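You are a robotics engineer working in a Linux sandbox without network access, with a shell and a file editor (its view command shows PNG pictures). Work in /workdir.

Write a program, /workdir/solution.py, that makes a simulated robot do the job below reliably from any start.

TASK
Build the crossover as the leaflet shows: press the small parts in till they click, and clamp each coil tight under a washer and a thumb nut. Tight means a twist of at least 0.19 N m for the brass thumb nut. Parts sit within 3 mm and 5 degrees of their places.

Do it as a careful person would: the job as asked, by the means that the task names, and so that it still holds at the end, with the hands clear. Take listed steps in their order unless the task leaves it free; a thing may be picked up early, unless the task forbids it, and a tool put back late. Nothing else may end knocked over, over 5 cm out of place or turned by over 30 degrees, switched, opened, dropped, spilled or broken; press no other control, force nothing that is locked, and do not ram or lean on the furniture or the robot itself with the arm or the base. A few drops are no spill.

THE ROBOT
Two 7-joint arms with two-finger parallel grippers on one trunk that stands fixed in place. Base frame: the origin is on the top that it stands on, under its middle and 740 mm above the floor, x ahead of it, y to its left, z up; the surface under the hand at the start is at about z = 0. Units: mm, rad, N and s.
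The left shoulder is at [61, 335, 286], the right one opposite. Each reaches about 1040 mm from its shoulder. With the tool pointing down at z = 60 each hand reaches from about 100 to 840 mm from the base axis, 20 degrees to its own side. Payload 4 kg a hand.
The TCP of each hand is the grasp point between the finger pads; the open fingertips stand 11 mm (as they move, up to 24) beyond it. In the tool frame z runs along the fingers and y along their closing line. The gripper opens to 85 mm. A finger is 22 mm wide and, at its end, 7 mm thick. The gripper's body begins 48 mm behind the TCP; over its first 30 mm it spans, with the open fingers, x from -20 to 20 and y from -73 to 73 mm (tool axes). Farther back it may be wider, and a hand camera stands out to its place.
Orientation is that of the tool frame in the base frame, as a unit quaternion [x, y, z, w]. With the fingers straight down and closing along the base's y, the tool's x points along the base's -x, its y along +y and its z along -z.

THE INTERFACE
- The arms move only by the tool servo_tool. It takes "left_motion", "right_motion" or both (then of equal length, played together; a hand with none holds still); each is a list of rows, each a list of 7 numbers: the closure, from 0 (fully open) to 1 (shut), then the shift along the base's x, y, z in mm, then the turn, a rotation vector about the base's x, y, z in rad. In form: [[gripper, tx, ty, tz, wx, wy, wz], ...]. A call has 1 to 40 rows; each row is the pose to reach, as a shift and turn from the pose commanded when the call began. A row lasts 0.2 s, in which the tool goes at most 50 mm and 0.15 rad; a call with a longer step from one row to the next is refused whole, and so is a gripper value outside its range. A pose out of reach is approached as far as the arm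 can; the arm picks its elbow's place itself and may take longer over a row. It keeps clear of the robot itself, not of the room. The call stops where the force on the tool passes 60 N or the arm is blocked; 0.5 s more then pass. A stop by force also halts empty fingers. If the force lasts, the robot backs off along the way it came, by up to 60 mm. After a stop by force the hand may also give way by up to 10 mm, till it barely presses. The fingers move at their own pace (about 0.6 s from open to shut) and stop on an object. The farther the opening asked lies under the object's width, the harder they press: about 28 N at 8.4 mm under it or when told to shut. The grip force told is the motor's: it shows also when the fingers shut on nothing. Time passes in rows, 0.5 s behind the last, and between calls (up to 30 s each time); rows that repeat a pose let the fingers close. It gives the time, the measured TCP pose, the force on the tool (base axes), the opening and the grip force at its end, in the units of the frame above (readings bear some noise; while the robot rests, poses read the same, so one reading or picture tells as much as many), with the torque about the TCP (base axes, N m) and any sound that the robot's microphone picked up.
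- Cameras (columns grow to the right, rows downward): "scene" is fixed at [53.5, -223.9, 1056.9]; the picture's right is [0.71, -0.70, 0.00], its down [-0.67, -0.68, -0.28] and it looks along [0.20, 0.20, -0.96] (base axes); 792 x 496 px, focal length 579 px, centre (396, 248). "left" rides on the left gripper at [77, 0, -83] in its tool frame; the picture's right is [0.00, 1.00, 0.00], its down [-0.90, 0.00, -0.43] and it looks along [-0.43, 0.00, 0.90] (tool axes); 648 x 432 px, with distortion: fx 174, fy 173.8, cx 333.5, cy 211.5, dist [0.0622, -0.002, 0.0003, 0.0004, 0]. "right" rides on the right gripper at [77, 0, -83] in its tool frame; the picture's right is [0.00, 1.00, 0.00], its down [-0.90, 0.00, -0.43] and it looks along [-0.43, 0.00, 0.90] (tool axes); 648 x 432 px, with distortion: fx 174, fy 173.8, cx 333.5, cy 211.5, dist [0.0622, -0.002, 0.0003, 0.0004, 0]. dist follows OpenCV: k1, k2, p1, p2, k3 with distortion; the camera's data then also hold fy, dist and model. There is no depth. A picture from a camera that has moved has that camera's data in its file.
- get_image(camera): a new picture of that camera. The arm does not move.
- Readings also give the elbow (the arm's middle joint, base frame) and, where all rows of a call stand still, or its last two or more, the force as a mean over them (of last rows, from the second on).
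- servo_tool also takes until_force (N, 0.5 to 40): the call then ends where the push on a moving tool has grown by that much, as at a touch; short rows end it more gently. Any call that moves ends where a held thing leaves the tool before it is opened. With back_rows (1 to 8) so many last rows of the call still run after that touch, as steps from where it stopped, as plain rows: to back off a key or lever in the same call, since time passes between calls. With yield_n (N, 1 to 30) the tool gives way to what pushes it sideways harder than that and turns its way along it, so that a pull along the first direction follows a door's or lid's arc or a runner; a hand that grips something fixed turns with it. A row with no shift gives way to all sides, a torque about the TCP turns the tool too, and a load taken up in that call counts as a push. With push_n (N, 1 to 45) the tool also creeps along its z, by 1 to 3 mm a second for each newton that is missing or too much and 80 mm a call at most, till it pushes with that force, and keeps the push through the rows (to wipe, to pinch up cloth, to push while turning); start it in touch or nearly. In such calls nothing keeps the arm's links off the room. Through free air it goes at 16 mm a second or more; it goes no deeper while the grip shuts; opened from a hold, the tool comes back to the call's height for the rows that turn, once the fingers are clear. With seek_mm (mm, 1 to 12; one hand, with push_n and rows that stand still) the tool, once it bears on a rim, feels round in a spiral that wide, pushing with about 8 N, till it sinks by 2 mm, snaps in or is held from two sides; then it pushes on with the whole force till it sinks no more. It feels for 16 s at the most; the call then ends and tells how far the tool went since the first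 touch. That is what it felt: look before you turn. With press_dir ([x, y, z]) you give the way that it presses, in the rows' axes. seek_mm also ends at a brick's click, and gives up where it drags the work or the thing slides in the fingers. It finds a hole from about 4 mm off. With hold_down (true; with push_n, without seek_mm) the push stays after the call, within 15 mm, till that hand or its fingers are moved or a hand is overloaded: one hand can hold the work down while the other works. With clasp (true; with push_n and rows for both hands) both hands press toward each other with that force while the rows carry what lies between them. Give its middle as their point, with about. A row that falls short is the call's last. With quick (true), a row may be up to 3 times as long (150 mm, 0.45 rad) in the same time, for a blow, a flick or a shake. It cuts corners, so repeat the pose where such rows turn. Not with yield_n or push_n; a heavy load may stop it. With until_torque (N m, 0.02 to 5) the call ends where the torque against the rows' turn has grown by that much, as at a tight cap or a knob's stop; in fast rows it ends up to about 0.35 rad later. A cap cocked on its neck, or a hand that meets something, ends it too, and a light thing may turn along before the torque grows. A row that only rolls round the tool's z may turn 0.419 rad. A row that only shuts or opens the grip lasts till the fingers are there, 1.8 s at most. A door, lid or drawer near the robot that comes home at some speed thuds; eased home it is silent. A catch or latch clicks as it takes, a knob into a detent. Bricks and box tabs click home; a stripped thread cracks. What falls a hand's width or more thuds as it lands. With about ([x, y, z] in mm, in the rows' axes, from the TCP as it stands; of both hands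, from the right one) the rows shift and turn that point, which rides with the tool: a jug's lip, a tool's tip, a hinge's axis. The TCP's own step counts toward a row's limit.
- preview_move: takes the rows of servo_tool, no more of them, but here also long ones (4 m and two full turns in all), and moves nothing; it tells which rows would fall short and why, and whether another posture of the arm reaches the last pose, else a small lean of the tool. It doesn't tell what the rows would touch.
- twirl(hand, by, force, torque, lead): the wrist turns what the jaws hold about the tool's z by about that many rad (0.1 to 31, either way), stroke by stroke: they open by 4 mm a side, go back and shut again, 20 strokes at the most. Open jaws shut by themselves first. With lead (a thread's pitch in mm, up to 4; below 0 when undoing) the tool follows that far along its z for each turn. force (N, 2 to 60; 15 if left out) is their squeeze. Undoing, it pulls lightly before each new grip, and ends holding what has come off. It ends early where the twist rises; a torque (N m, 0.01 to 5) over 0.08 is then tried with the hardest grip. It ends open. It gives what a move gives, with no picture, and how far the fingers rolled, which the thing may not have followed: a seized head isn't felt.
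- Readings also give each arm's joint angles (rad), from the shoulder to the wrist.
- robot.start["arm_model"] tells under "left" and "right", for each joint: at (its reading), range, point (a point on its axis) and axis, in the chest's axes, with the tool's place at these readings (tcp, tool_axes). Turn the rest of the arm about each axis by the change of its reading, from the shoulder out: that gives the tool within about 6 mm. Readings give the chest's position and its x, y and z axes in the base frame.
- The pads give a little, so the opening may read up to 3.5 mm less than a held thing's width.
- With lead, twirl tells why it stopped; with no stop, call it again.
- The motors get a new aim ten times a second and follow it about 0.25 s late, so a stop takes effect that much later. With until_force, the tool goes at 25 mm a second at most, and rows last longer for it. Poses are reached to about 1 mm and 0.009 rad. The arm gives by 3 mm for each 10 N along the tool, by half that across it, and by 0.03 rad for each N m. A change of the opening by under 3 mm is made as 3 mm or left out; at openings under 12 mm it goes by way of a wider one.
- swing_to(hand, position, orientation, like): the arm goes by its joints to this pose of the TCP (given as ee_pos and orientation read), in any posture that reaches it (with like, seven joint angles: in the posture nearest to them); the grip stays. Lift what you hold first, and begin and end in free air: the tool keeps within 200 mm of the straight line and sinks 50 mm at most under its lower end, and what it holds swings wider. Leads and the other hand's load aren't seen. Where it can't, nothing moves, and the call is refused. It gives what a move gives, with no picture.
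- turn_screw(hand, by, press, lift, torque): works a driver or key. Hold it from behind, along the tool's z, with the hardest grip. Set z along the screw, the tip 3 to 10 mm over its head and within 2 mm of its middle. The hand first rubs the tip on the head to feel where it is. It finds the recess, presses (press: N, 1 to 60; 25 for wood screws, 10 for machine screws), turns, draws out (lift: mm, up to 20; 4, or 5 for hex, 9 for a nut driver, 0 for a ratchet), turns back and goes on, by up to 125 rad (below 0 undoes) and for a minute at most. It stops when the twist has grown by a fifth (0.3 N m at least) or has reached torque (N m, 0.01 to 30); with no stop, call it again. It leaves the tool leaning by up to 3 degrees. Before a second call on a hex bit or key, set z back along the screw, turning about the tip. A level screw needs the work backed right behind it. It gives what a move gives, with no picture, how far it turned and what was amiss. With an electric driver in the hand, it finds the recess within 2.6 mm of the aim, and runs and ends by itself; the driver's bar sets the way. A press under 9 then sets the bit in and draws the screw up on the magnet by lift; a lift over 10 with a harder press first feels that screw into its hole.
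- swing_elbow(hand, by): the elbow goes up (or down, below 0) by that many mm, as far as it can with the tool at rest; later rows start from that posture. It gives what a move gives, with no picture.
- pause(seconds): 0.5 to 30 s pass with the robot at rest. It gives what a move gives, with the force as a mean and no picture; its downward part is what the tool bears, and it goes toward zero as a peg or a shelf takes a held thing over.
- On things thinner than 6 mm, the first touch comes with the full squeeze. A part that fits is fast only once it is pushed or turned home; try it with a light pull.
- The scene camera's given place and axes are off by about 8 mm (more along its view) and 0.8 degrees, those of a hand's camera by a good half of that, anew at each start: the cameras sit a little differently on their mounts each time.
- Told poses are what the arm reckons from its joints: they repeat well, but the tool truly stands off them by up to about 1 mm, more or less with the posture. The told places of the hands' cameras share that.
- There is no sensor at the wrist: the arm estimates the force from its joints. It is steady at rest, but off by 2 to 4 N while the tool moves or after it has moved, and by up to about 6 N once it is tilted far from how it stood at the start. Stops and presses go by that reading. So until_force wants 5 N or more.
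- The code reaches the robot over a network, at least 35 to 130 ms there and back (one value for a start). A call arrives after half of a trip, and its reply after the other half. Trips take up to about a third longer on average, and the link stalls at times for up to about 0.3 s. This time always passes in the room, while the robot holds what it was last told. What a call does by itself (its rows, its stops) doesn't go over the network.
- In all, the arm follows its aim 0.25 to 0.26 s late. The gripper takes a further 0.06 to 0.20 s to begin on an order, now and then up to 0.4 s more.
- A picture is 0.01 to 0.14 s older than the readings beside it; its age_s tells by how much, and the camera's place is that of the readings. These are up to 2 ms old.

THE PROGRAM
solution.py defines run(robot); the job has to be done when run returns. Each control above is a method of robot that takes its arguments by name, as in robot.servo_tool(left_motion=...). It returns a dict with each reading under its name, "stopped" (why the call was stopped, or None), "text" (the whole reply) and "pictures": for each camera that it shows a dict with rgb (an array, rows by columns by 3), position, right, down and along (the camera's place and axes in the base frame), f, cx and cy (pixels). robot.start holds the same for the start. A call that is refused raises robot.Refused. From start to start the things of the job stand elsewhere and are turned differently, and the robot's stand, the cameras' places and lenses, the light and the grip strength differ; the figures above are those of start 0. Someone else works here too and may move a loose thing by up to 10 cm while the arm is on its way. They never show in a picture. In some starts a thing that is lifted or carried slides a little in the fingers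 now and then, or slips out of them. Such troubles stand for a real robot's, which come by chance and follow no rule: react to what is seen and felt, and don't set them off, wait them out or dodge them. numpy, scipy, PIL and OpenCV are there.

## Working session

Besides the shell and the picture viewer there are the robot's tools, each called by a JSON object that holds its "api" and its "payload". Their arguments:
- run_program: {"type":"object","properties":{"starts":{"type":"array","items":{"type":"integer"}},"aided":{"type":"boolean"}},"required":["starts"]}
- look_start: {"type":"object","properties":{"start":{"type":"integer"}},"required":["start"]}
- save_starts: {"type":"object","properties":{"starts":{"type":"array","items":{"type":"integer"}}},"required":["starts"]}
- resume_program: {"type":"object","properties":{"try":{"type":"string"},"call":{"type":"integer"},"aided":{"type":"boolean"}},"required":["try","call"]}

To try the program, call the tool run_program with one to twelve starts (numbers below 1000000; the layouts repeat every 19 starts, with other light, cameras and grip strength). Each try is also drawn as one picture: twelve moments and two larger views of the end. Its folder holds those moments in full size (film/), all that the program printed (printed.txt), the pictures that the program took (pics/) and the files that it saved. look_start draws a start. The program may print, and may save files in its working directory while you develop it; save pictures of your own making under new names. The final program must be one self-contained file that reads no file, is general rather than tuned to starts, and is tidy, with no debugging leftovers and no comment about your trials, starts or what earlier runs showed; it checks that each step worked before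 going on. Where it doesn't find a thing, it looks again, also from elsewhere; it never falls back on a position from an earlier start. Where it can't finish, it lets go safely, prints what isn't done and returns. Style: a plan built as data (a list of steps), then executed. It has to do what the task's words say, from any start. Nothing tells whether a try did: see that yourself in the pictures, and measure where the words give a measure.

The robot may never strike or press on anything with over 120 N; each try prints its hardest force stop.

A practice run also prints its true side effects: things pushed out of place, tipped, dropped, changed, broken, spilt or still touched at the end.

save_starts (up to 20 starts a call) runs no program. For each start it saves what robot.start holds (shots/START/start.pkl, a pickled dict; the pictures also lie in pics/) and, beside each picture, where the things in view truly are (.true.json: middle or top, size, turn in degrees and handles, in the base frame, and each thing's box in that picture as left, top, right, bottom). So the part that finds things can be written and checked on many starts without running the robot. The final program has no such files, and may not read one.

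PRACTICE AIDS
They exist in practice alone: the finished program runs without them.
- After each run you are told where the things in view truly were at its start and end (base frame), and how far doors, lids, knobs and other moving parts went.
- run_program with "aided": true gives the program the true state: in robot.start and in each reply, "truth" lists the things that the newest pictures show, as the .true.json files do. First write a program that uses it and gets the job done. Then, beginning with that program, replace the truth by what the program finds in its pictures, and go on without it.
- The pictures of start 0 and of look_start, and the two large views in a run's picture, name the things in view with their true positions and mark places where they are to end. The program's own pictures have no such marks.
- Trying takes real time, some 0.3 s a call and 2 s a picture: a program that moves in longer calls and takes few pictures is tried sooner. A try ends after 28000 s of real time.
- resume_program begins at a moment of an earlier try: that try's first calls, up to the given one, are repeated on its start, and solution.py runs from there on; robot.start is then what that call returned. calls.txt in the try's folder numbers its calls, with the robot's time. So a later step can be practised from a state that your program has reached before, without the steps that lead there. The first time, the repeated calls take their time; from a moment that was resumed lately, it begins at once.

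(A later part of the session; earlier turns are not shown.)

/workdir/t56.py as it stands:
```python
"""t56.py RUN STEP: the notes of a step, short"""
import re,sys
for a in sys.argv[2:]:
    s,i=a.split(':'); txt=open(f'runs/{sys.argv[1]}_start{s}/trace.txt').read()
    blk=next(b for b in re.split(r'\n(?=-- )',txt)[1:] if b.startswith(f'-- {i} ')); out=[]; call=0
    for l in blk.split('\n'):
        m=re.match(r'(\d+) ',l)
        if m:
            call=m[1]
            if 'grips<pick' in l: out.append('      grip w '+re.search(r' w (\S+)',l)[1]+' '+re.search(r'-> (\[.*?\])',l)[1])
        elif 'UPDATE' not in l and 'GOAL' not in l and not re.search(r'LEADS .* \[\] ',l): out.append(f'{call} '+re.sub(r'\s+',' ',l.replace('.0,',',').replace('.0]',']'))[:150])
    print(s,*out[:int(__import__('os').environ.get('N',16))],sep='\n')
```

View /workdir/runs/034_start88/film.png

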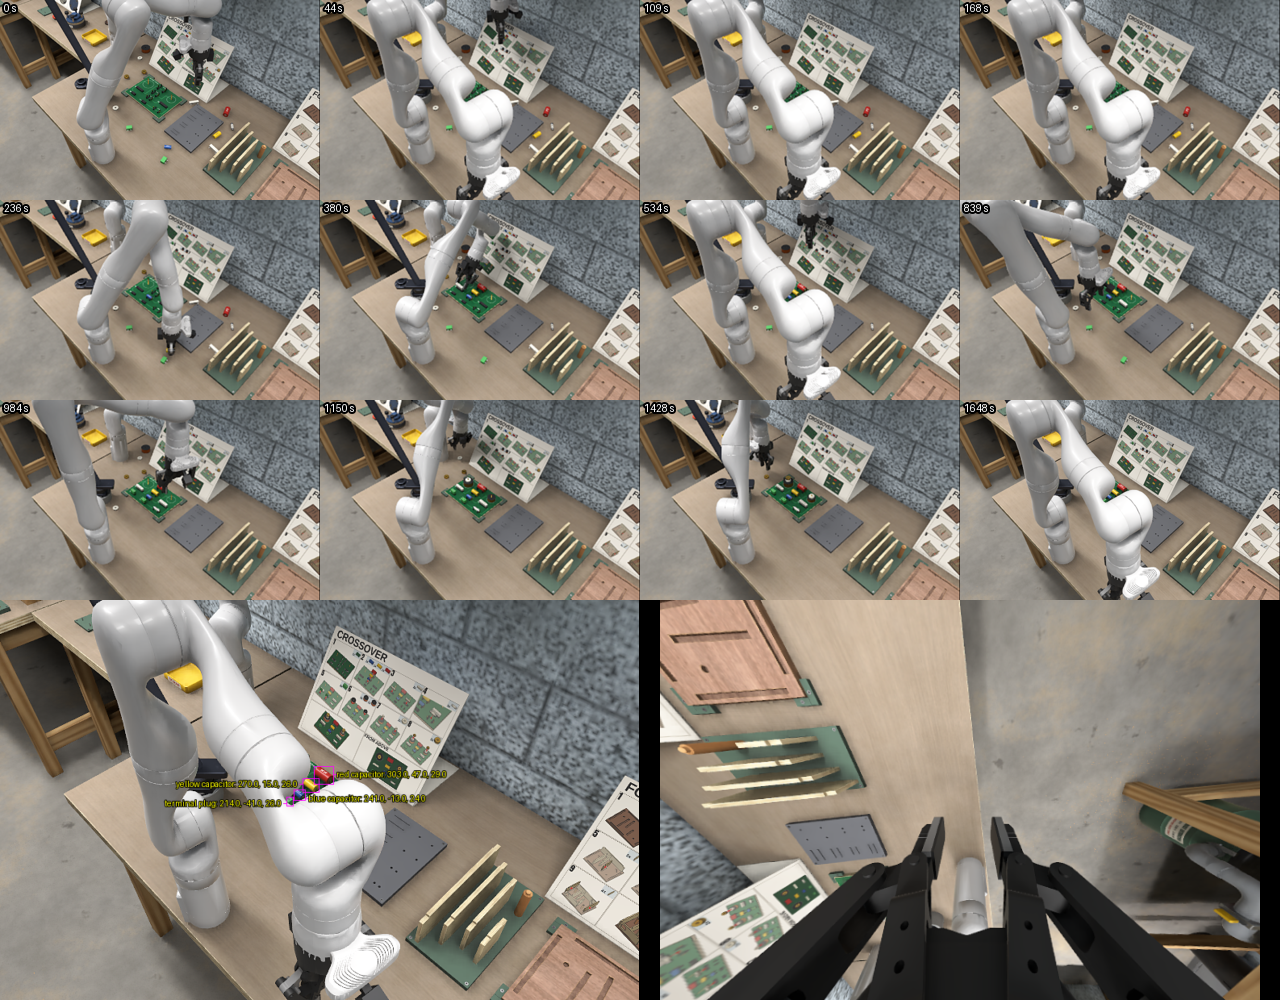

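```bash
cd /workdir; cat tr.py; N=40 python3 t56.py 034 84:4 86:4 87:3 82:5 83:4 88:5 | cut -c1-170
```

```text
import sys,re
"""tr.py RUN [from to] [-a]: the trace without the travelling"""
a=[x for x in sys.argv[1:] if x!='-a']; lo,hi=(int(a[1]),int(a[2])) if len(a)>1 else (0,9999); n=0
for l in open(f'runs/{a[0]}/trace.txt'):
    m=re.match(r'(\d+) ',l)
    if m: n=int(m[1])
    if not lo<=n<=hi: continue
    if m and '-a' not in sys.argv and re.search(r'<drive|<survey|find_bench',l) and 'REFUSED' not in l and not re.search(r'Tz \S+ \w',l): continue
    l=re.sub(r'\(\d+, array\(.*?\)\)|None|<try_step|<do\b|<run|\[\d+\.\d\] |\'until_force\': |Tz \S+','',l); l=re.sub(r' +',' ',l); l=re.sub(r'stopped in row (\d+) \(\w+ hand\): the force on the tool changed.*?(snap|click|thud|$)',r'TOUCH \2',l)
    print(l.rstrip()[:210])
84
0 -- 4 resistor t=404 view 33 call 193
194  pick right at [ 479. -165. 6.] yaw/tilt [1.01 0.3 ] w 48 gap 7.0 rank 4.6 rest [170. 100.]
      grip w 48.1 [ 475.9  -169.5    24.7     1.01    0.3     0.  ]
213  pick right at [170. 100. 6.] yaw/tilt [-1.05 -0.92] w 48 gap 7.0 rank 4.1 rest None
      grip w 48.1 [176.2   89.8   23.    -1.04  -0.92   0.  ]
228  CARRIED resistor [0. 0. 0.] None
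246 TROUBLE the resistor doesn't find its way in
264  LEADS resistor [[79, -170, 6]] 5s
264  INSPECT resistor 5 1.02 [ 79. -170. 6.] [ 0. 1. -0.] None 2s
264  pick right at [170. -60. 6.] yaw/tilt [ 0.51 -0.92] w 48 gap 4.7 rank 3.8 rest None
      grip w 48.1 [179.5  -55.5   23.7    0.52  -0.92  -0.01]
277  CARRIED resistor [0. 0. 0.] None
293 TROUBLE the resistor doesn't find its way in
311  LEADS resistor [[79, -169, 6]] 5s
311  INSPECT resistor 5 1.03 [ 79. -170. 6.] [-0. 1. 0.] None 2s
311  pick right at [170. -59. 6.] yaw/tilt [ 0.52 -0.92] w 48 gap 4.7 rank 2.3 rest None
      grip w 48.1 [179.8  -55.6   22.7    0.51  -0.92   0.  ]
324  CARRIED resistor [0. 0. 0.] None
342 TROUBLE the resistor doesn't find its way in
360  LEADS resistor [[79, -169, 6]] 5s
360  INSPECT resistor 5 1.11 [ 79. -170. 6.] [ 0. 1. -0.] None 2s
360  pick left at [170. -60. 6.] yaw/tilt [ 0.51 -0.92] w 48 gap 4.7 rank 3.5 rest None
      grip w 48.1 [179.3  -55.9   22.9    0.53  -0.92   0.  ]
376  CARRIED resistor [0. 0. 0.] None
86
0 -- 4 resistor t=342 view 33 call 181
182  pick right at [ 564. -380. 6.] yaw/tilt [-3.33 0. ] w 13 gap 7.0 rank 5.0 rest [170. 50.]
      grip w 13.2 [ 562.9  -380.2    26.4     2.95    0.      0.  ]
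199  pick left at [170. 50. 6.] yaw/tilt [-0.52 -0.92] w 48 gap 5.1 rank 3.9 rest None
      grip w 48.0 [178.5   44.2   23.3   -0.52  -0.92  -0.  ]
214  CARRIED resistor [0. 0. 0.] None
232 TROUBLE the resistor doesn't find its way in
250  LEADS resistor [[-79, -169, 7], [-79, -169, 7]] 5s
250  INSPECT resistor 5 1.27 [ -79. -169. 7.] [-0. 1. 0.] None 2s
250  pick left at [171. 49. 6.] yaw/tilt [-0.52 -0.92] w 48 gap 4.9 rank 2.5 rest None
      grip w 48.0 [180.    44.    23.2   -0.53  -0.92  -0.  ]
263  CARRIED resistor [0. 0. 0.] None
87
0 -- 3 resistor t=252 view 29 call 132
133  pick right at [173. -31. 6.] yaw/tilt [-0.67 -0.92] w 48 gap 7.0 rank 4.0 rest None
      grip w 48.1 [179.7  -38.2   22.8   -0.69  -0.92   0.  ]
144 TROUBLE swing_to was refused: it found no way there; nothing moved
151 TROUBLE swing_to was refused: it found no way there; nothing moved
160  CARRIED resistor [0. 0. 0.] None
180 TROUBLE the resistor doesn't find its way in
206  LEADS resistor [[-39, -170, 7]] 6s
206  INSPECT resistor 5 1.13 [ -39. -170. 7.] [ 0. 1. -0.] None 2s
206  pick right at [171. 108. 6.] yaw/tilt [-1.05 -0.92] w 48 gap 7.0 rank 3.8 rest None
      grip w 48.1 [176.3  100.2   23.4   -1.05  -0.92  -0.  ]
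226  CARRIED resistor [0. 0. 0.] None
82
0 -- 5 fuse t=380 view 35 call 201
202  pick right at [ 331. -251. 18.] yaw/tilt [-2.89 0. ] w 12 gap 2.8 rank 2.7 rest None
      grip w 12.0 [ 326.8  -252.8    39.3    -2.88    0.     -0.  ]
215  CARRIED fuse [0. 0. 0.] None
235 TROUBLE the fuse doesn't click in
252  LEADS fuse [[122, -155, 6]] 2s
252  INSPECT fuse 5 0.72 [ 121. -155. 6.] [-0. 0. 1.] None 1s
264  LEADS fuse [[122, -155, 6], [76, -65, 18]] 4s
277  INSPECT fuse 5 0.00 awk [ 69. -79. 10.] [-0. 0. 1.] None 1s
285  LEADS fuse [[123, -155, 4]] 5s
299  LEADS fuse [[-119, -5, 18], [-288, 334, 40]] 3s
309  INSPECT fuse 5 0.00 awk [-119. -15. 12.] [0. 0. 1.] None 1s
312  INSPECT fuse 5 0.00 awk [-280. 356. 32.] [-0.1 -0. 1. ] None 1s
322  LEADS fuse [[122, -155, 4], [2, -8, 18], [-74, -2, 18]] 3s
332  INSPECT fuse 5 0.24 awk [ 7. -9. 18.] [-0. -0. 1.] None 1s
345  INSPECT fuse 5 0.00 awk [-59. -14. 18.] [0. 0. 1.] None 1s
367  LEADS fuse [[43, -441, 42]] 1s
376  INSPECT fuse 1 0.00 awk [ 44. -428. 52.] [-1. 0. -0.2] None 0s
389  LEADS fuse [[115, -156, 19], [-14, 33, 27], [-13, 33, 22], [2, -4, 32], [9, -50, 39], [21, -68, 18]] 2s
399  INSPECT fuse 5 0.27 awk [-12. 32. 18.] [0. 0. 1.] None 1s
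409  INSPECT fuse 5 0.00 awk [ -3. -59. 51.] [-0.3 0. 1. ] None 1s
419  INSPECT fuse 5 0.00 awk [ 8. -80. 12.] [-0. 0. 1.] None 1s
434  LEADS fuse [[122, -155, 3], [-84, -34, 34], [-12, -9, 18]] 2s
447  INSPECT fuse 5 0.19 awk [-81. -49. 31.] [-1. -0. -0.] None 1s
447  pick right at [ 235. -101. 6.] yaw/tilt [-3.11 0. ] w 12 gap 7.0 rank 4.9 rest None
      grip w 12.0 [ 235.   -102.6    27.4    -3.11    0.     -0.  ]
462  CARRIED fuse [0. 0. 0.] None
83
0 -- 4 resistor t=277 view 32 call 146
147  pick left at [ 175. -316. 6.] yaw/tilt [-2.78 0.3 ] w 13 gap 7.0 rank 4.7 rest [ 180. -300.]
      grip w 12.9 [ 177.6  -315.4    28.3    -2.79    0.3     0.  ]
157 TROUBLE swing_to was refused: it found no way there; nothing moved
170 TROUBLE the left hand fell short
189  LEADS resistor [[320, -210, 5]] 4s
189  INSPECT resistor 4 1.23 awk [ 320. -210. 4.] [ 0. 1. -0.] None 2s
189  pick left at [ 180. -300. 5.] yaw/tilt [-1.57 0.3 ] w 48 gap 7.0 rank 2.6 rest [ 220. -260.]
      grip w 0.0 [ 180.1  -297.     28.8    -1.57    0.3     0.  ]
200 TROUBLE the fingers didn't get the resistor squarely
212  LEADS resistor [[267, -161, 6]] 4s
223  INSPECT resistor 5 1.29 [ 268. -161. 6.] [ 0. -1. 0.] None 2s
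223  pick left at [ 229. -248. 6.] yaw/tilt [-1.67 0. ] w 48 gap 5.5 rank 4.9 rest [ 220. -220.]
      grip w 47.9 [ 228.1  -247.3    22.5    -1.68   -0.      0.  ]
243  pick left at [ 220. -220. 6.] yaw/tilt [ 0. -0.92] w 48 gap 7.0 rank 4.1 rest None
      grip w 47.9 [ 229.6  -220.4    23.2     0.01   -0.92   -0.  ]
254  CARRIED resistor [0. 0. 0.] None
88
0 -- 5 fuse t=457 view 36 call 221
222  pick right at [470. 21. 6.] yaw/tilt [-2.37 -1.04] w 38 gap 2.8 rank -2.1 rest [ 198. -114.]
      grip w 0.0 [455.4    9.6   27.5   -2.36  -1.04   0.  ]
231 TROUBLE the fingers didn't get the fuse squarely
244  LEADS fuse [[392, 120, 6], [9, 35, 18]] 4s
254  INSPECT fuse 5 0.83 [392. 121. 6.] [ 0. -0. -1.] None 1s
264  INSPECT fuse 5 0.00 awk [-0. 31. 11.] [-0. -0. 1.] None 1s
275  LEADS fuse [[56, -78, 18], [56, -78, 18], [71, -63, 29], [75, -64, 18]] 4s
288  INSPECT fuse 5 0.00 awk [ 72. -81. 12.] [-0. -0. 1.] None 1s
298  INSPECT fuse 5 0.21 awk [ 85. -64. 18.] [-0. -0. -1.] None 1s
318  LEADS fuse [[-14, -37, 37]] 3s
328  INSPECT fuse 5 0.21 awk [-10. -11. 18.] [ 0. -0. -1.] None 1s
341  LEADS fuse [[4, -1, 42], [5, -1, 42], [392, 120, 6], [70, 5, 18]] 3s
351  INSPECT fuse 5 0.00 awk [ -9. -10. 12.] [-0.1 -0. 1. ] None 1s
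361  INSPECT fuse 5 0.19 awk [87. 17. 18.] [ 0. -0. 1.] None 1s
371  LEADS fuse [[392, 121, 6], [242, 195, 39]] 1s
383  INSPECT fuse 5 0.00 awk [219. 200. 24.] [-0.4 -0. 0.9] None 1s
394  LEADS fuse [[-330, 344, 55]] 3s
396  INSPECT fuse 4 0.00 awk [-334. 365. 28.] [0.2 0. 1. ] None 1s
407  LEADS fuse [[393, 121, 6]] 3s
407  pick right at [ 625. -183. 6.] yaw/tilt [-1.65 0. ] w 12 gap 7.0 rank 4.9 rest None
      grip w 12.1 [ 625.4  -182.6    27.5    -1.64    0.     -0.  ]
419  CARRIED fuse [0. 0. 0.] None
```

```bash
cd /workdir && python3 tr.py 034_start84 222 248; python3 tr.py 034_start84 276 294; python3 tr.py 034_start84 374 390
```

```text
222 470.4 r set_opening<grips<pick -> [176.2 89.8 23. -1.04 -0.92 0. ] j7 0.1 w 48.1 F [-2.2, 0.0, 2.1]
223 471.6 r rise<pick<make_move -> [176. 89.5 58.8 -1.04 -0.92 0. ] j7 -0.0 w 48.1 F [-1.8, 1.0, 3.7]
 CARRIED resistor [0. 0. 0.]
230 488.3 r go<over_seat<feel_in -> [310.1 -61.9 49.3 -0.02 0.65 -0. ] j7 0.1 w 48.1 F [0.2, 1.5, -1.3]
 GOAL resistor [309.83, -62.16, 37.34, -0.01, 0.65, 0.0]
231 490.0 r feel_to<feel_in<press_in {10} -> [310.3 -62.1 44.5 -0.02 0.66 -0. ] j7 0.0 w 48.1 F [1.9, 1.8, -0.7] TOUCH
232 491.6 r feel_to<feel_in<press_in {20} -> [310.8 -62.2 45. -0.01 0.65 0. ] j7 0.0 w 48.1 F [1.7, 1.5, 0.5] TOUCH
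233 492.5 r go<feel_in<press_in<make_move -> [308.7 -63.9 46.8 -0.01 0.64 0. ] j7 0.0 w 48.1 F [2.0, 2.2, -1.4]
234 493.2 r go<feel_in<press_in<make_move -> [309.7 -63.6 47.7 -0.01 0.66 0. ] j7 0.0 w 48.1 F [0.9, 1.6, -1.5]
235 494.9 r feel_to<feel_in<press_in {10} -> [310.1 -63.3 43.6 -0.01 0.66 -0. ] j7 0.0 w 48.1 F [0.1, 1.2, 2.6] TOUCH
236 496.5 r feel_to<feel_in<press_in {20} -> [310.1 -63.4 43.4 -0.01 0.66 0. ] j7 0.0 w 48.1 F [0.1, 1.1, 2.1] TOUCH
237 497.2 r go<feel_in<press_in<make_move -> [309. -61.2 44.8 -0.02 0.65 -0. ] j7 0.0 w 48.1 F [0.8, 1.0, -1.0]
238 498.0 r go<feel_in<press_in<make_move -> [311.1 -60.5 46.2 -0.02 0.65 0. ] j7 0.1 w 48.1 F [1.0, 0.9, -0.8]
239 499.3 r feel_to<feel_in<press_in {10} -> [311. -60.4 44.8 -0.02 0.65 -0. ] j7 0.1 w 48.1 F [0.8, 1.0, -1.1] TOUCH
240 500.9 r feel_to<feel_in<press_in {20} -> [311.2 -60.6 44.5 -0.02 0.66 0. ] j7 0.0 w 48.1 F [0.7, 0.8, -1.5] TOUCH
241 501.7 r go<feel_in<press_in<make_move -> [311.2 -61.9 47. -0.01 0.65 -0. ] j7 0.1 w 48.1 F [1.1, 1.9, -1.7]
242 503.2 r feel_to<feel_in<press_in {10} -> [310.9 -61.9 44.5 -0.01 0.65 0. ] j7 0.0 w 48.1 F [-0.7, 1.0, 0.6] TOUCH
243 504.7 r feel_to<feel_in<press_in {20} -> [310.8 -61.9 44.7 -0.01 0.65 0. ] j7 0.0 w 48.1 F [-0.6, 2.3, 2.3] TOUCH
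244 505.5 r go<feel_in<press_in<make_move -> [307.6 -62. 46.4 -0.02 0.64 -0.01] j7 0.1 w 48.1 F [0.0, 1.9, -1.2]
245 506.9 r feel_to<feel_in<press_in {10} -> [307.6 -61.6 44.5 -0.02 0.65 -0. ] j7 0.0 w 48.1 F [0.1, 2.4, -1.2] TOUCH
246 508.4 r feel_to<feel_in<press_in {20} -> [307.6 -61.6 44.5 -0.02 0.65 -0. ] j7 0.0 w 48.1 F [-0.4, 1.3, 0.0] TOUCH
TROUBLE the resistor doesn't find its way in
247 510.2 r rise<free_hands -> [308.2 -62.5 105.4 -0.02 0.65 0. ] j7 0.4 w 48.1 F [0.3, 2.1, -2.3]
 CARRIED resistor [0. 0. 0.]
279 572.6 r go<over_seat<feel_in -> [309.3 -62.2 49.2 -0.01 0.65 0. ] j7 0.0 w 48.1 F [0.6, 1.5, -0.8]
 GOAL resistor [309.14, -62.15, 37.11, -0.01, 0.65, 0.0]
280 574.2 r feel_to<feel_in<press_in {10} -> [309. -62. 44.4 -0.01 0.66 0. ] j7 0.0 w 48.1 F [0.3, 2.2, 0.1] TOUCH
281 575.8 r feel_to<feel_in<press_in {20} -> [309.5 -62. 44.5 -0.02 0.65 -0. ] j7 0.0 w 48.1 F [-0.3, 1.8, -0.9] TOUCH
282 576.5 r go<feel_in<press_in<make_move -> [308.9 -64.3 46.7 -0.01 0.65 0. ] j7 0.0 w 48.1 F [0.8, 3.2, -0.5]
283 578.0 r feel_to<feel_in<press_in {10} -> [309. -63.9 44.5 -0.01 0.66 0. ] j7 0.0 w 48.1 F [0.3, 2.2, -0.1] TOUCH
284 579.5 r feel_to<feel_in<press_in {20} -> [308.8 -63.7 44.6 -0.01 0.65 0. ] j7 0.0 w 48.1 F [-0.6, 1.5, 0.1] TOUCH
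285 580.4 r go<feel_in<press_in<make_move -> [309.1 -60.9 46.4 -0.01 0.65 0. ] j7 0.0 w 48.1 F [0.3, 1.8, -1.2]
286 581.9 r feel_to<feel_in<press_in {10} -> [308.5 -61.4 44.6 -0.01 0.66 0. ] j7 0.0 w 48.1 F [0.5, 1.7, -1.0] TOUCH
287 583.5 r feel_to<feel_in<press_in {20} -> [308.5 -61.3 44.6 -0.02 0.66 -0. ] j7 0.0 w 48.1 F [0.4, 2.2, -0.3] TOUCH
288 584.2 r go<feel_in<press_in<make_move -> [311.7 -62. 46.7 -0.01 0.64 -0. ] j7 0.1 w 48.1 F [0.8, 1.5, -1.0]
289 585.6 r feel_to<feel_in<press_in {10} -> [311.5 -61.4 44.8 -0.01 0.65 0. ] j7 0.0 w 48.1 F [1.3, 1.3, -0.1] TOUCH
290 587.2 r feel_to<feel_in<press_in {20} -> [311.3 -61.5 44.7 -0.01 0.65 -0. ] j7 0.0 w 48.1 F [1.5, 0.4, 0.1] TOUCH
291 587.9 r go<feel_in<press_in<make_move -> [307.1 -62.5 46.6 -0.01 0.65 0. ] j7 0.0 w 48.1 F [0.3, 1.2, -0.7]
292 589.3 r feel_to<feel_in<press_in {10} -> [307.2 -62.7 44.5 -0.01 0.66 -0. ] j7 0.0 w 48.1 F [0.2, 1.6, -0.1] TOUCH
293 590.9 r feel_to<feel_in<press_in {20} -> [307.2 -62.4 44.5 -0.02 0.65 -0. ] j7 0.0 w 48.1 F [0.2, 1.1, 1.0] TOUCH
TROUBLE the resistor doesn't find its way in
294 592.7 r rise<free_hands -> [306.8 -62.4 104.6 -0.02 0.65 -0. ] j7 0.4 w 48.1 F [1.3, 1.2, -0.5]
 CARRIED resistor [0. 0. 0.]
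378 749.8 l go<over_seat<feel_in -> [311.3 -62.5 49.9 -0. 0.65 -0. ] j7 0.6 w 48.1 F [-2.4, -1.6, -0.8]
 GOAL resistor [311.59, -62.48, 38.05, -0.0, 0.65, 0.0]
379 751.6 l feel_to<feel_in<press_in {10} -> [311.8 -62.6 44.5 0. 0.65 -0. ] j7 0.6 w 48.1 F [-2.2, -1.7, 2.2] TOUCH
380 753.7 l feel_to<feel_in<press_in {20} -> [311.4 -62.5 39.9 -0. 0.65 -0. ] j7 0.5 w 48.1 F [-1.1, -1.7, 0.7] TOUCH
381 754.8 l set_opening<let_go<press_in<make_move -> [311.3 -62.4 39.7 -0. 0.65 -0. ] j7 0.5 w 56.8 F [-1.9, -1.4, -0.7]
382 756.0 l rise<press_in<make_move -> [311.4 -62.7 66.4 -0. 0.65 -0. ] j7 0.6 w 56.8 F [-1.3, 0.3, -0.4]
383 757.8 l go<fingertips_click<press_in<make_move -> [328.6 -62.4 82.3 -0.01 0. -0. ] j7 1.7 w 0.0 F [-0.6, -1.4, 1.3]
384 758.6 l go<fingertips_click<press_in<make_move -> [327.4 -62.4 68.2 -0.01 -0. 0. ] j7 1.7 w 0.0 F [-0.3, -1.5, 0.1]
385 762.4 l feel_to<fingertips_click<press_in {24} -> [327.7 -62.2 58.4 -0.01 -0. 0. ] j7 1.6 w 0.0 F [-0.9, -0.4, 1.9] TOUCH snap {'stopped in row 16 (left hand)': "the force on the tool changed by as much as 
-- 5 fuse t=762 view 57 call 385
386 763.7 l rise<free_hands -> [328.1 -62.7 105. -0.01 0. -0. ] j7 1.7 w 0.0 F [-0.7, -0.7, 0.4]
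 pick left at [233. 16. 6.] yaw/tilt [0.87 0. ] w 12 gap 4.1 rank 3.0 rest
 UPDATE 1 0.8s 203MB []
```

```bash
cd /workdir && python3 tr.py 034_start86 213 233;python3 tr.py 034_start86 262 272; python3 tr.py 034_start87 140 181 -a
```

```text
 CARRIED resistor [0. 0. 0.]
216 413.0 l go<over_seat<feel_in -> [ 345. -112. 50.2 3.14 0.65 -0. ] j7 -0.6 w 48.0 F [-1.1, 0.2, 2.8]
 GOAL resistor [344.96, -112.07, 38.05, -3.14, 0.65, -0.0]
217 414.8 l feel_to<feel_in<press_in {10} -> [ 344.9 -112.4 44.8 3.14 0.65 -0. ] j7 -0.6 w 48.0 F [-1.5, 0.9, 4.9] TOUCH
218 416.5 l feel_to<feel_in<press_in {20} -> [ 345. -112.5 45.1 -3.14 0.65 -0. ] j7 -0.6 w 48.0 F [-1.9, 0.3, 5.9] TOUCH
219 417.4 l go<feel_in<press_in<make_move -> [ 344.9 -109.9 46.4 -3.13 0.65 0.01] j7 -0.6 w 48.0 F [-1.8, -1.9, 1.7]
220 418.2 l go<feel_in<press_in<make_move -> [ 344.6 -110.2 47.6 -3.14 0.65 -0. ] j7 -0.6 w 48.0 F [-1.5, -1.6, 2.6]
221 420.0 l feel_to<feel_in<press_in {10} -> [ 345.1 -111.7 43.8 3.14 0.66 0. ] j7 -0.6 w 48.0 F [-0.9, -1.1, 4.8] TOUCH
222 421.9 l feel_to<feel_in<press_in {20} -> [ 345. -111.6 43.9 -3.14 0.65 -0. ] j7 -0.6 w 48.0 F [-2.4, -0.3, 3.8] TOUCH
223 422.6 l go<feel_in<press_in<make_move -> [ 345.1 -112.8 45.5 -3.13 0.65 0. ] j7 -0.6 w 48.0 F [-2.3, -0.5, 2.6]
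224 424.1 l feel_to<feel_in<press_in {10} -> [ 345.6 -112.9 45.3 -3.14 0.65 -0. ] j7 -0.6 w 48.0 F [-0.4, -0.3, 1.7] TOUCH
225 425.9 l feel_to<feel_in<press_in {20} -> [ 345. -112.7 45.9 -3.14 0.66 -0. ] j7 -0.6 w 48.0 F [-1.1, 0.6, 4.3] TOUCH
226 426.6 l go<feel_in<press_in<make_move -> [ 343. -112.7 46.6 -3.14 0.64 0. ] j7 -0.6 w 48.0 F [-0.4, -1.0, 2.6]
227 427.4 l go<feel_in<press_in<make_move -> [ 343.8 -111.9 49.5 -3.14 0.66 -0. ] j7 -0.6 w 48.0 F [-1.1, 0.0, 2.1]
228 429.3 l feel_to<feel_in<press_in {10} -> [ 344.2 -112.2 44.5 3.14 0.66 0. ] j7 -0.6 w 48.0 F [-1.4, -0.2, 4.6] TOUCH
229 431.1 l feel_to<feel_in<press_in {20} -> [ 344.1 -111.9 44.4 -3.14 0.65 -0. ] j7 -0.6 w 48.0 F [-2.3, 0.7, 5.5] TOUCH
230 431.9 l go<feel_in<press_in<make_move -> [ 346.6 -111.9 46.3 -3.13 0.64 0. ] j7 -0.6 w 48.0 F [-2.1, -1.5, 3.2]
231 433.3 l feel_to<feel_in<press_in {10} -> [ 346.5 -111.8 45.3 -3.13 0.65 0.01] j7 -0.6 w 48.0 F [-2.0, -0.8, 2.3] TOUCH
232 435.3 l feel_to<feel_in<press_in {20} -> [ 346.6 -112.1 45.3 -3.14 0.65 -0. ] j7 -0.6 w 48.0 F [-1.1, -0.1, 4.1] TOUCH
TROUBLE the resistor doesn't find its way in
233 436.9 l rise<free_hands -> [ 346. -111.9 104.5 -3.14 0.65 -0. ] j7 -0.7 w 48.0 F [-1.9, 0.0, 1.3]
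 CARRIED resistor [0. 0. 0.]
265 499.6 l go<over_seat<feel_in -> [ 344.7 -112.4 49.9 -3.14 0.65 0. ] j7 -0.6 w 48.0 F [-1.5, -0.5, 3.7]
 GOAL resistor [344.86, -112.07, 37.99, -3.14, 0.65, -0.0]
266 501.3 l feel_to<feel_in<press_in {10} -> [ 344.7 -112.5 45.9 -3.14 0.65 0. ] j7 -0.6 w 48.0 F [-0.7, -0.5, 4.4] TOUCH
267 503.2 l feel_to<feel_in<press_in {20} -> [ 344.8 -112.5 45.6 3.14 0.65 0. ] j7 -0.6 w 48.0 F [-0.2, -0.5, 4.7] TOUCH
268 504.0 l go<feel_in<press_in<make_move -> [ 345.1 -110.1 47.1 -3.13 0.65 -0.01] j7 -0.6 w 48.0 F [-1.0, -1.4, 1.3]
269 505.4 l feel_to<feel_in<press_in {10} -> [ 344.5 -110.5 45.9 -3.14 0.65 -0. ] j7 -0.6 w 48.0 F [-2.7, -0.5, 7.7] TOUCH
270 507.4 l feel_to<feel_in<press_in {20} -> [ 344.8 -111.4 38.8 3.14 0.65 0. ] j7 -0.6 w 48.0 F [-3.3, 0.3, 20.9] snap
271 508.1 l feel_to<feel_in<press_in<make_move -> [ 344.7 -111.3 38.9 3.14 0.65 0.01] j7 -0.6 w 48.0 F [-2.6, -3.1, 7.0]
272 509.1 l set_opening<let_go<press_in<make_move -> [ 344.7 -111.2 38.1 3.14 0.65 0.01] j7 -0.6 w 56.7 F [-1.6, -2.1, 3.6]
-- 5 fuse t=509 view 43 call 272
140 267.8 r go<pick<make_move -> [179.3 -38.4 51.2 -0.69 -0.92 -0. ] j7 -0.1 w 61.6 F [-0.8, -0.1, 0.3]
141 269.8 r feel_to<pick {10} -> [179.6 -38.2 22.7 -0.69 -0.92 -0. ] j7 0.0 w 61.6 F [0.8, 1.1, 1.3]
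142 271.5 r set_opening<grips<pick -> [179.7 -38.2 22.8 -0.69 -0.92 0. ] j7 0.0 w 48.1 F [0.8, 1.0, 1.3]
143 272.9 r rise<pick<make_move -> [179.1 -37.9 58.5 -0.69 -0.92 -0. ] j7 -0.1 w 48.1 F [0.3, 1.3, -1.1]
144 274.0 r go<drive<carry<over_seat -> [179.3 -38.1 94.6 -0.69 -0.92 0. ] j7 -0.2 w 48.1 F [-0.6, 1.1, -1.4]
TROUBLE swing_to was refused: it found no way there; nothing moved
145 swing_to REFUSED swing_to was refused: it found no way there; nothing moved
146 275.5 r go<swing<drive<carry -> [240.7 -5.6 78.4 -0.81 -0.75 0.13] j7 -0.1 w 48.1 F [0.2, 0.0, -0.4]
147 276.9 r go<swing<drive<carry -> [303.4 14.9 77.4 -0.92 -0.62 0.25] j7 -0.1 w 48.1 F [0.0, -1.0, -1.2]
148 278.1 r go<swing<drive<carry -> [361.4 22.5 87.9 -1.03 -0.49 0.35] j7 -0.0 w 48.1 F [0.1, 0.3, -0.1]
149 279.3 r go<swing<drive<carry -> [409.7 19.7 105.4 -1.13 -0.39 0.44] j7 0.0 w 48.1 F [0.5, -0.3, 0.4]
150 280.3 r go<swing<drive<carry -> [444.8 6.9 127.5 -1.24 -0.3 0.5 ] j7 -0.0 w 48.1 F [-0.1, 0.7, -0.1]
151 281.5 r go<swing<drive<carry -> [463.2 -12.2 149.6 -1.36 -0.24 0.54] j7 -0.1 w 48.1 F [0.0, -0.3, -0.7]
TROUBLE swing_to was refused: it found no way there; nothing moved
152 swing_to REFUSED swing_to was refused: it found no way there; nothing moved
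153 282.6 r go<swing<drive<carry -> [472. -35.4 172. -1.49 -0.19 0.56] j7 -0.2 w 48.1 F [1.2, -0.8, -0.3]
154 283.6 r go<swing<drive<carry -> [460.5 -59. 188.6 -1.6 -0.15 0.53] j7 -0.1 w 48.1 F [-0.4, 0.2, 0.3]
155 284.6 r go<swing<drive<carry -> [428.7 -79.2 199. -1.7 -0.11 0.46] j7 0.0 w 48.1 F [1.2, -0.9, -1.0]
156 285.8 r go<swing<drive<carry -> [379.3 -90.9 205.3 -1.77 -0.07 0.34] j7 0.1 w 48.1 F [0.0, 0.0, -0.5]
157 287.1 r go<swing<drive<carry -> [315.1 -94. 213.4 -1.82 -0.03 0.19] j7 0.2 w 48.1 F [0.2, -0.9, -0.1]
158 288.5 r go<swing<drive<carry -> [239. -89.4 229.8 -1.82 -0.01 0. ] j7 0.3 w 48.1 F [-0.4, -1.4, -0.9]
159 292.0 r swing<drive<carry<over_seat -> [302.2 149.9 96.6 -0. 0.65 -0. ] j7 1.0 w 48.1 F [0.2, -1.6, -0.8]
160 293.0 r go<drive<carry<over_seat -> [302.6 150.6 52.7 -0. 0.65 -0. ] j7 0.9 w 48.1 F [0.4, -2.6, -0.2]
 CARRIED resistor [0. 0. 0.]
162 294.0 r go<over_seat<feel_in -> [302.9 150.8 49.9 -0. 0.65 -0. ] j7 0.9 w 48.1 F [0.5, -2.3, -0.1]
 GOAL resistor [302.81, 149.93, 38.13, -0.0, 0.65, 0.0]
163 295.9 r feel_to<feel_in<press_in {10} -> [303. 150.2 44.6 0. 0.65 0. ] j7 0.8 w 48.1 F [1.0, -2.1, 0.7] TOUCH
164 297.8 r feel_to<feel_in<press_in {20} -> [302.7 150.1 44.3 -0. 0.66 0. ] j7 0.8 w 48.1 F [0.0, -1.9, 0.9] TOUCH
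165 298.6 r go<feel_in<press_in<make_move -> [303.2 148.9 45.5 -0. 0.64 0. ] j7 0.8 w 48.1 F [1.1, 0.8, -0.6]
166 299.4 r go<feel_in<press_in<make_move -> [302.4 147.7 47.4 -0. 0.65 -0.01] j7 0.8 w 48.1 F [0.3, -0.3, -1.4]
167 300.9 r feel_to<feel_in<press_in {10} -> [302.2 148.2 45.4 -0. 0.66 -0. ] j7 0.8 w 48.1 F [-0.2, -0.7, -0.9] TOUCH
168 302.8 r feel_to<feel_in<press_in {20} -> [303.1 148.4 45.8 -0. 0.66 0. ] j7 0.8 w 48.1 F [-0.9, -0.3, 1.0] TOUCH
169 303.6 r go<feel_in<press_in<make_move -> [302.1 150.3 47.3 -0. 0.64 -0. ] j7 0.9 w 48.1 F [-1.1, -1.5, -0.8]
170 304.4 r go<feel_in<press_in<make_move -> [302.6 151.2 48.6 0.01 0.65 -0. ] j7 0.8 w 48.1 F [-1.4, -0.7, -0.5]
171 306.1 r feel_to<feel_in<press_in {10} -> [303. 152.2 45.3 0. 0.66 0. ] j7 0.8 w 48.1 F [-1.0, -1.1, 0.2] TOUCH
172 308.0 r feel_to<feel_in<press_in {20} -> [302.7 152.5 45.4 -0. 0.65 0. ] j7 0.8 w 48.1 F [-1.3, -1.4, 1.6] TOUCH
173 308.8 r go<feel_in<press_in<make_move -> [304.9 148.7 47.4 -0. 0.65 0. ] j7 0.8 w 48.1 F [-0.5, -0.7, -0.2]
174 309.6 r go<feel_in<press_in<make_move -> [304.6 150.4 48.5 -0. 0.64 -0.01] j7 0.9 w 48.1 F [-0.5, -0.4, -0.7]
175 311.4 r feel_to<feel_in<press_in {10} -> [303.3 151. 44.9 -0. 0.65 0. ] j7 0.8 w 48.1 F [-2.7, -0.3, 0.7] TOUCH
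176 313.2 r feel_to<feel_in<press_in {20} -> [303.3 150.4 44.4 -0. 0.65 -0. ] j7 0.8 w 48.1 F [-2.5, -2.6, 2.5] TOUCH
177 314.1 r go<feel_in<press_in<make_move -> [302.6 149.5 46.1 -0. 0.65 -0. ] j7 0.8 w 48.1 F [-0.6, -2.1, -0.2]
178 314.9 r go<feel_in<press_in<make_move -> [300.3 150.3 47. -0. 0.65 -0. ] j7 0.8 w 48.1 F [-0.1, -1.4, -0.2]
179 316.4 r feel_to<feel_in<press_in {10} -> [300.3 150.6 45.4 -0. 0.65 -0. ] j7 0.8 w 48.1 F [-0.2, -1.0, -0.7] TOUCH
180 318.3 r feel_to<feel_in<press_in {20} -> [300.1 150.7 45.3 -0.01 0.65 -0. ] j7 0.8 w 48.1 F [-0.4, -1.3, 0.4] TOUCH
TROUBLE the resistor doesn't find its way in
181 319.9 r rise<free_hands -> [300.9 150.1 104.8 -0. 0.64 -0.01] j7 1.0 w 48.1 F [1.0, -1.5, -0.1]
```

```bash
cd /workdir && ls && wc -l src/* && cp -r src src_bak6
```

```text
ba.py
build.sh
cam0.py
cams4.pkl
core.py
dev.py
drops.pkl
e1.py
e2.py
e3.py
ed.py
fake.py
fk.sh
lint.py
mkres.py
mont.py
o0.txt
o1.txt
p15.sh
p60.sh
pics
runs
scams.pkl
shots
solution.py
src
src_bak1
src_bak2
src_bak3
src_bak4
src_bak5
start0
t1.py
t10.py
t11.py
t12.py
t13.py
t14.py
t15.py
t16.py
t17.py
t18.py
t19.py
t2.py
t20.py
t21.py
t22.py
t23.py
t24.py
t25.py
t26.py
t27.py
t28.py
t29.py
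t3.py
t30.py
t31.py
t32.py
t33.py
t34.py
t35.py
t36.py
t37.py
t38.py
t39.py
t4.py
t40.py
t41.py
t42.py
t43.py
t44.py
t45.py
t46.py
t47.py
t48.py
t49.py
t5.py
t50.py
t51.py
t52.py
t53.py
t54.py
t55.py
t56.py
t57.py
t58.py
t59.py
t6.py
t60.py
t61.py
t62.py
t63.py
t64.py
t65.py
t7.py
t8.py
t9.py
tr.py
v
x1.py
x2.py
x3.py
x4.py
x5.py
x6.py
x7.py
x8.py
xaid.py
xarm.py
xdrop.py
xexp.py
xf.py
xlib.py
xlog.py
xres.py
xspy.py
xstate.py
xtruth.py
   15 src/00_head.py
   64 src/10_job.py
  225 src/20_geom.py
  117 src/30_arm.py
  195 src/40_vision.py
  179 src/50_hand.py
   87 src/55_world.py
  273 src/57_parts.py
  140 src/58_fallen.py
  333 src/60_plan.py
  419 src/70_build.py
 2047 total
```

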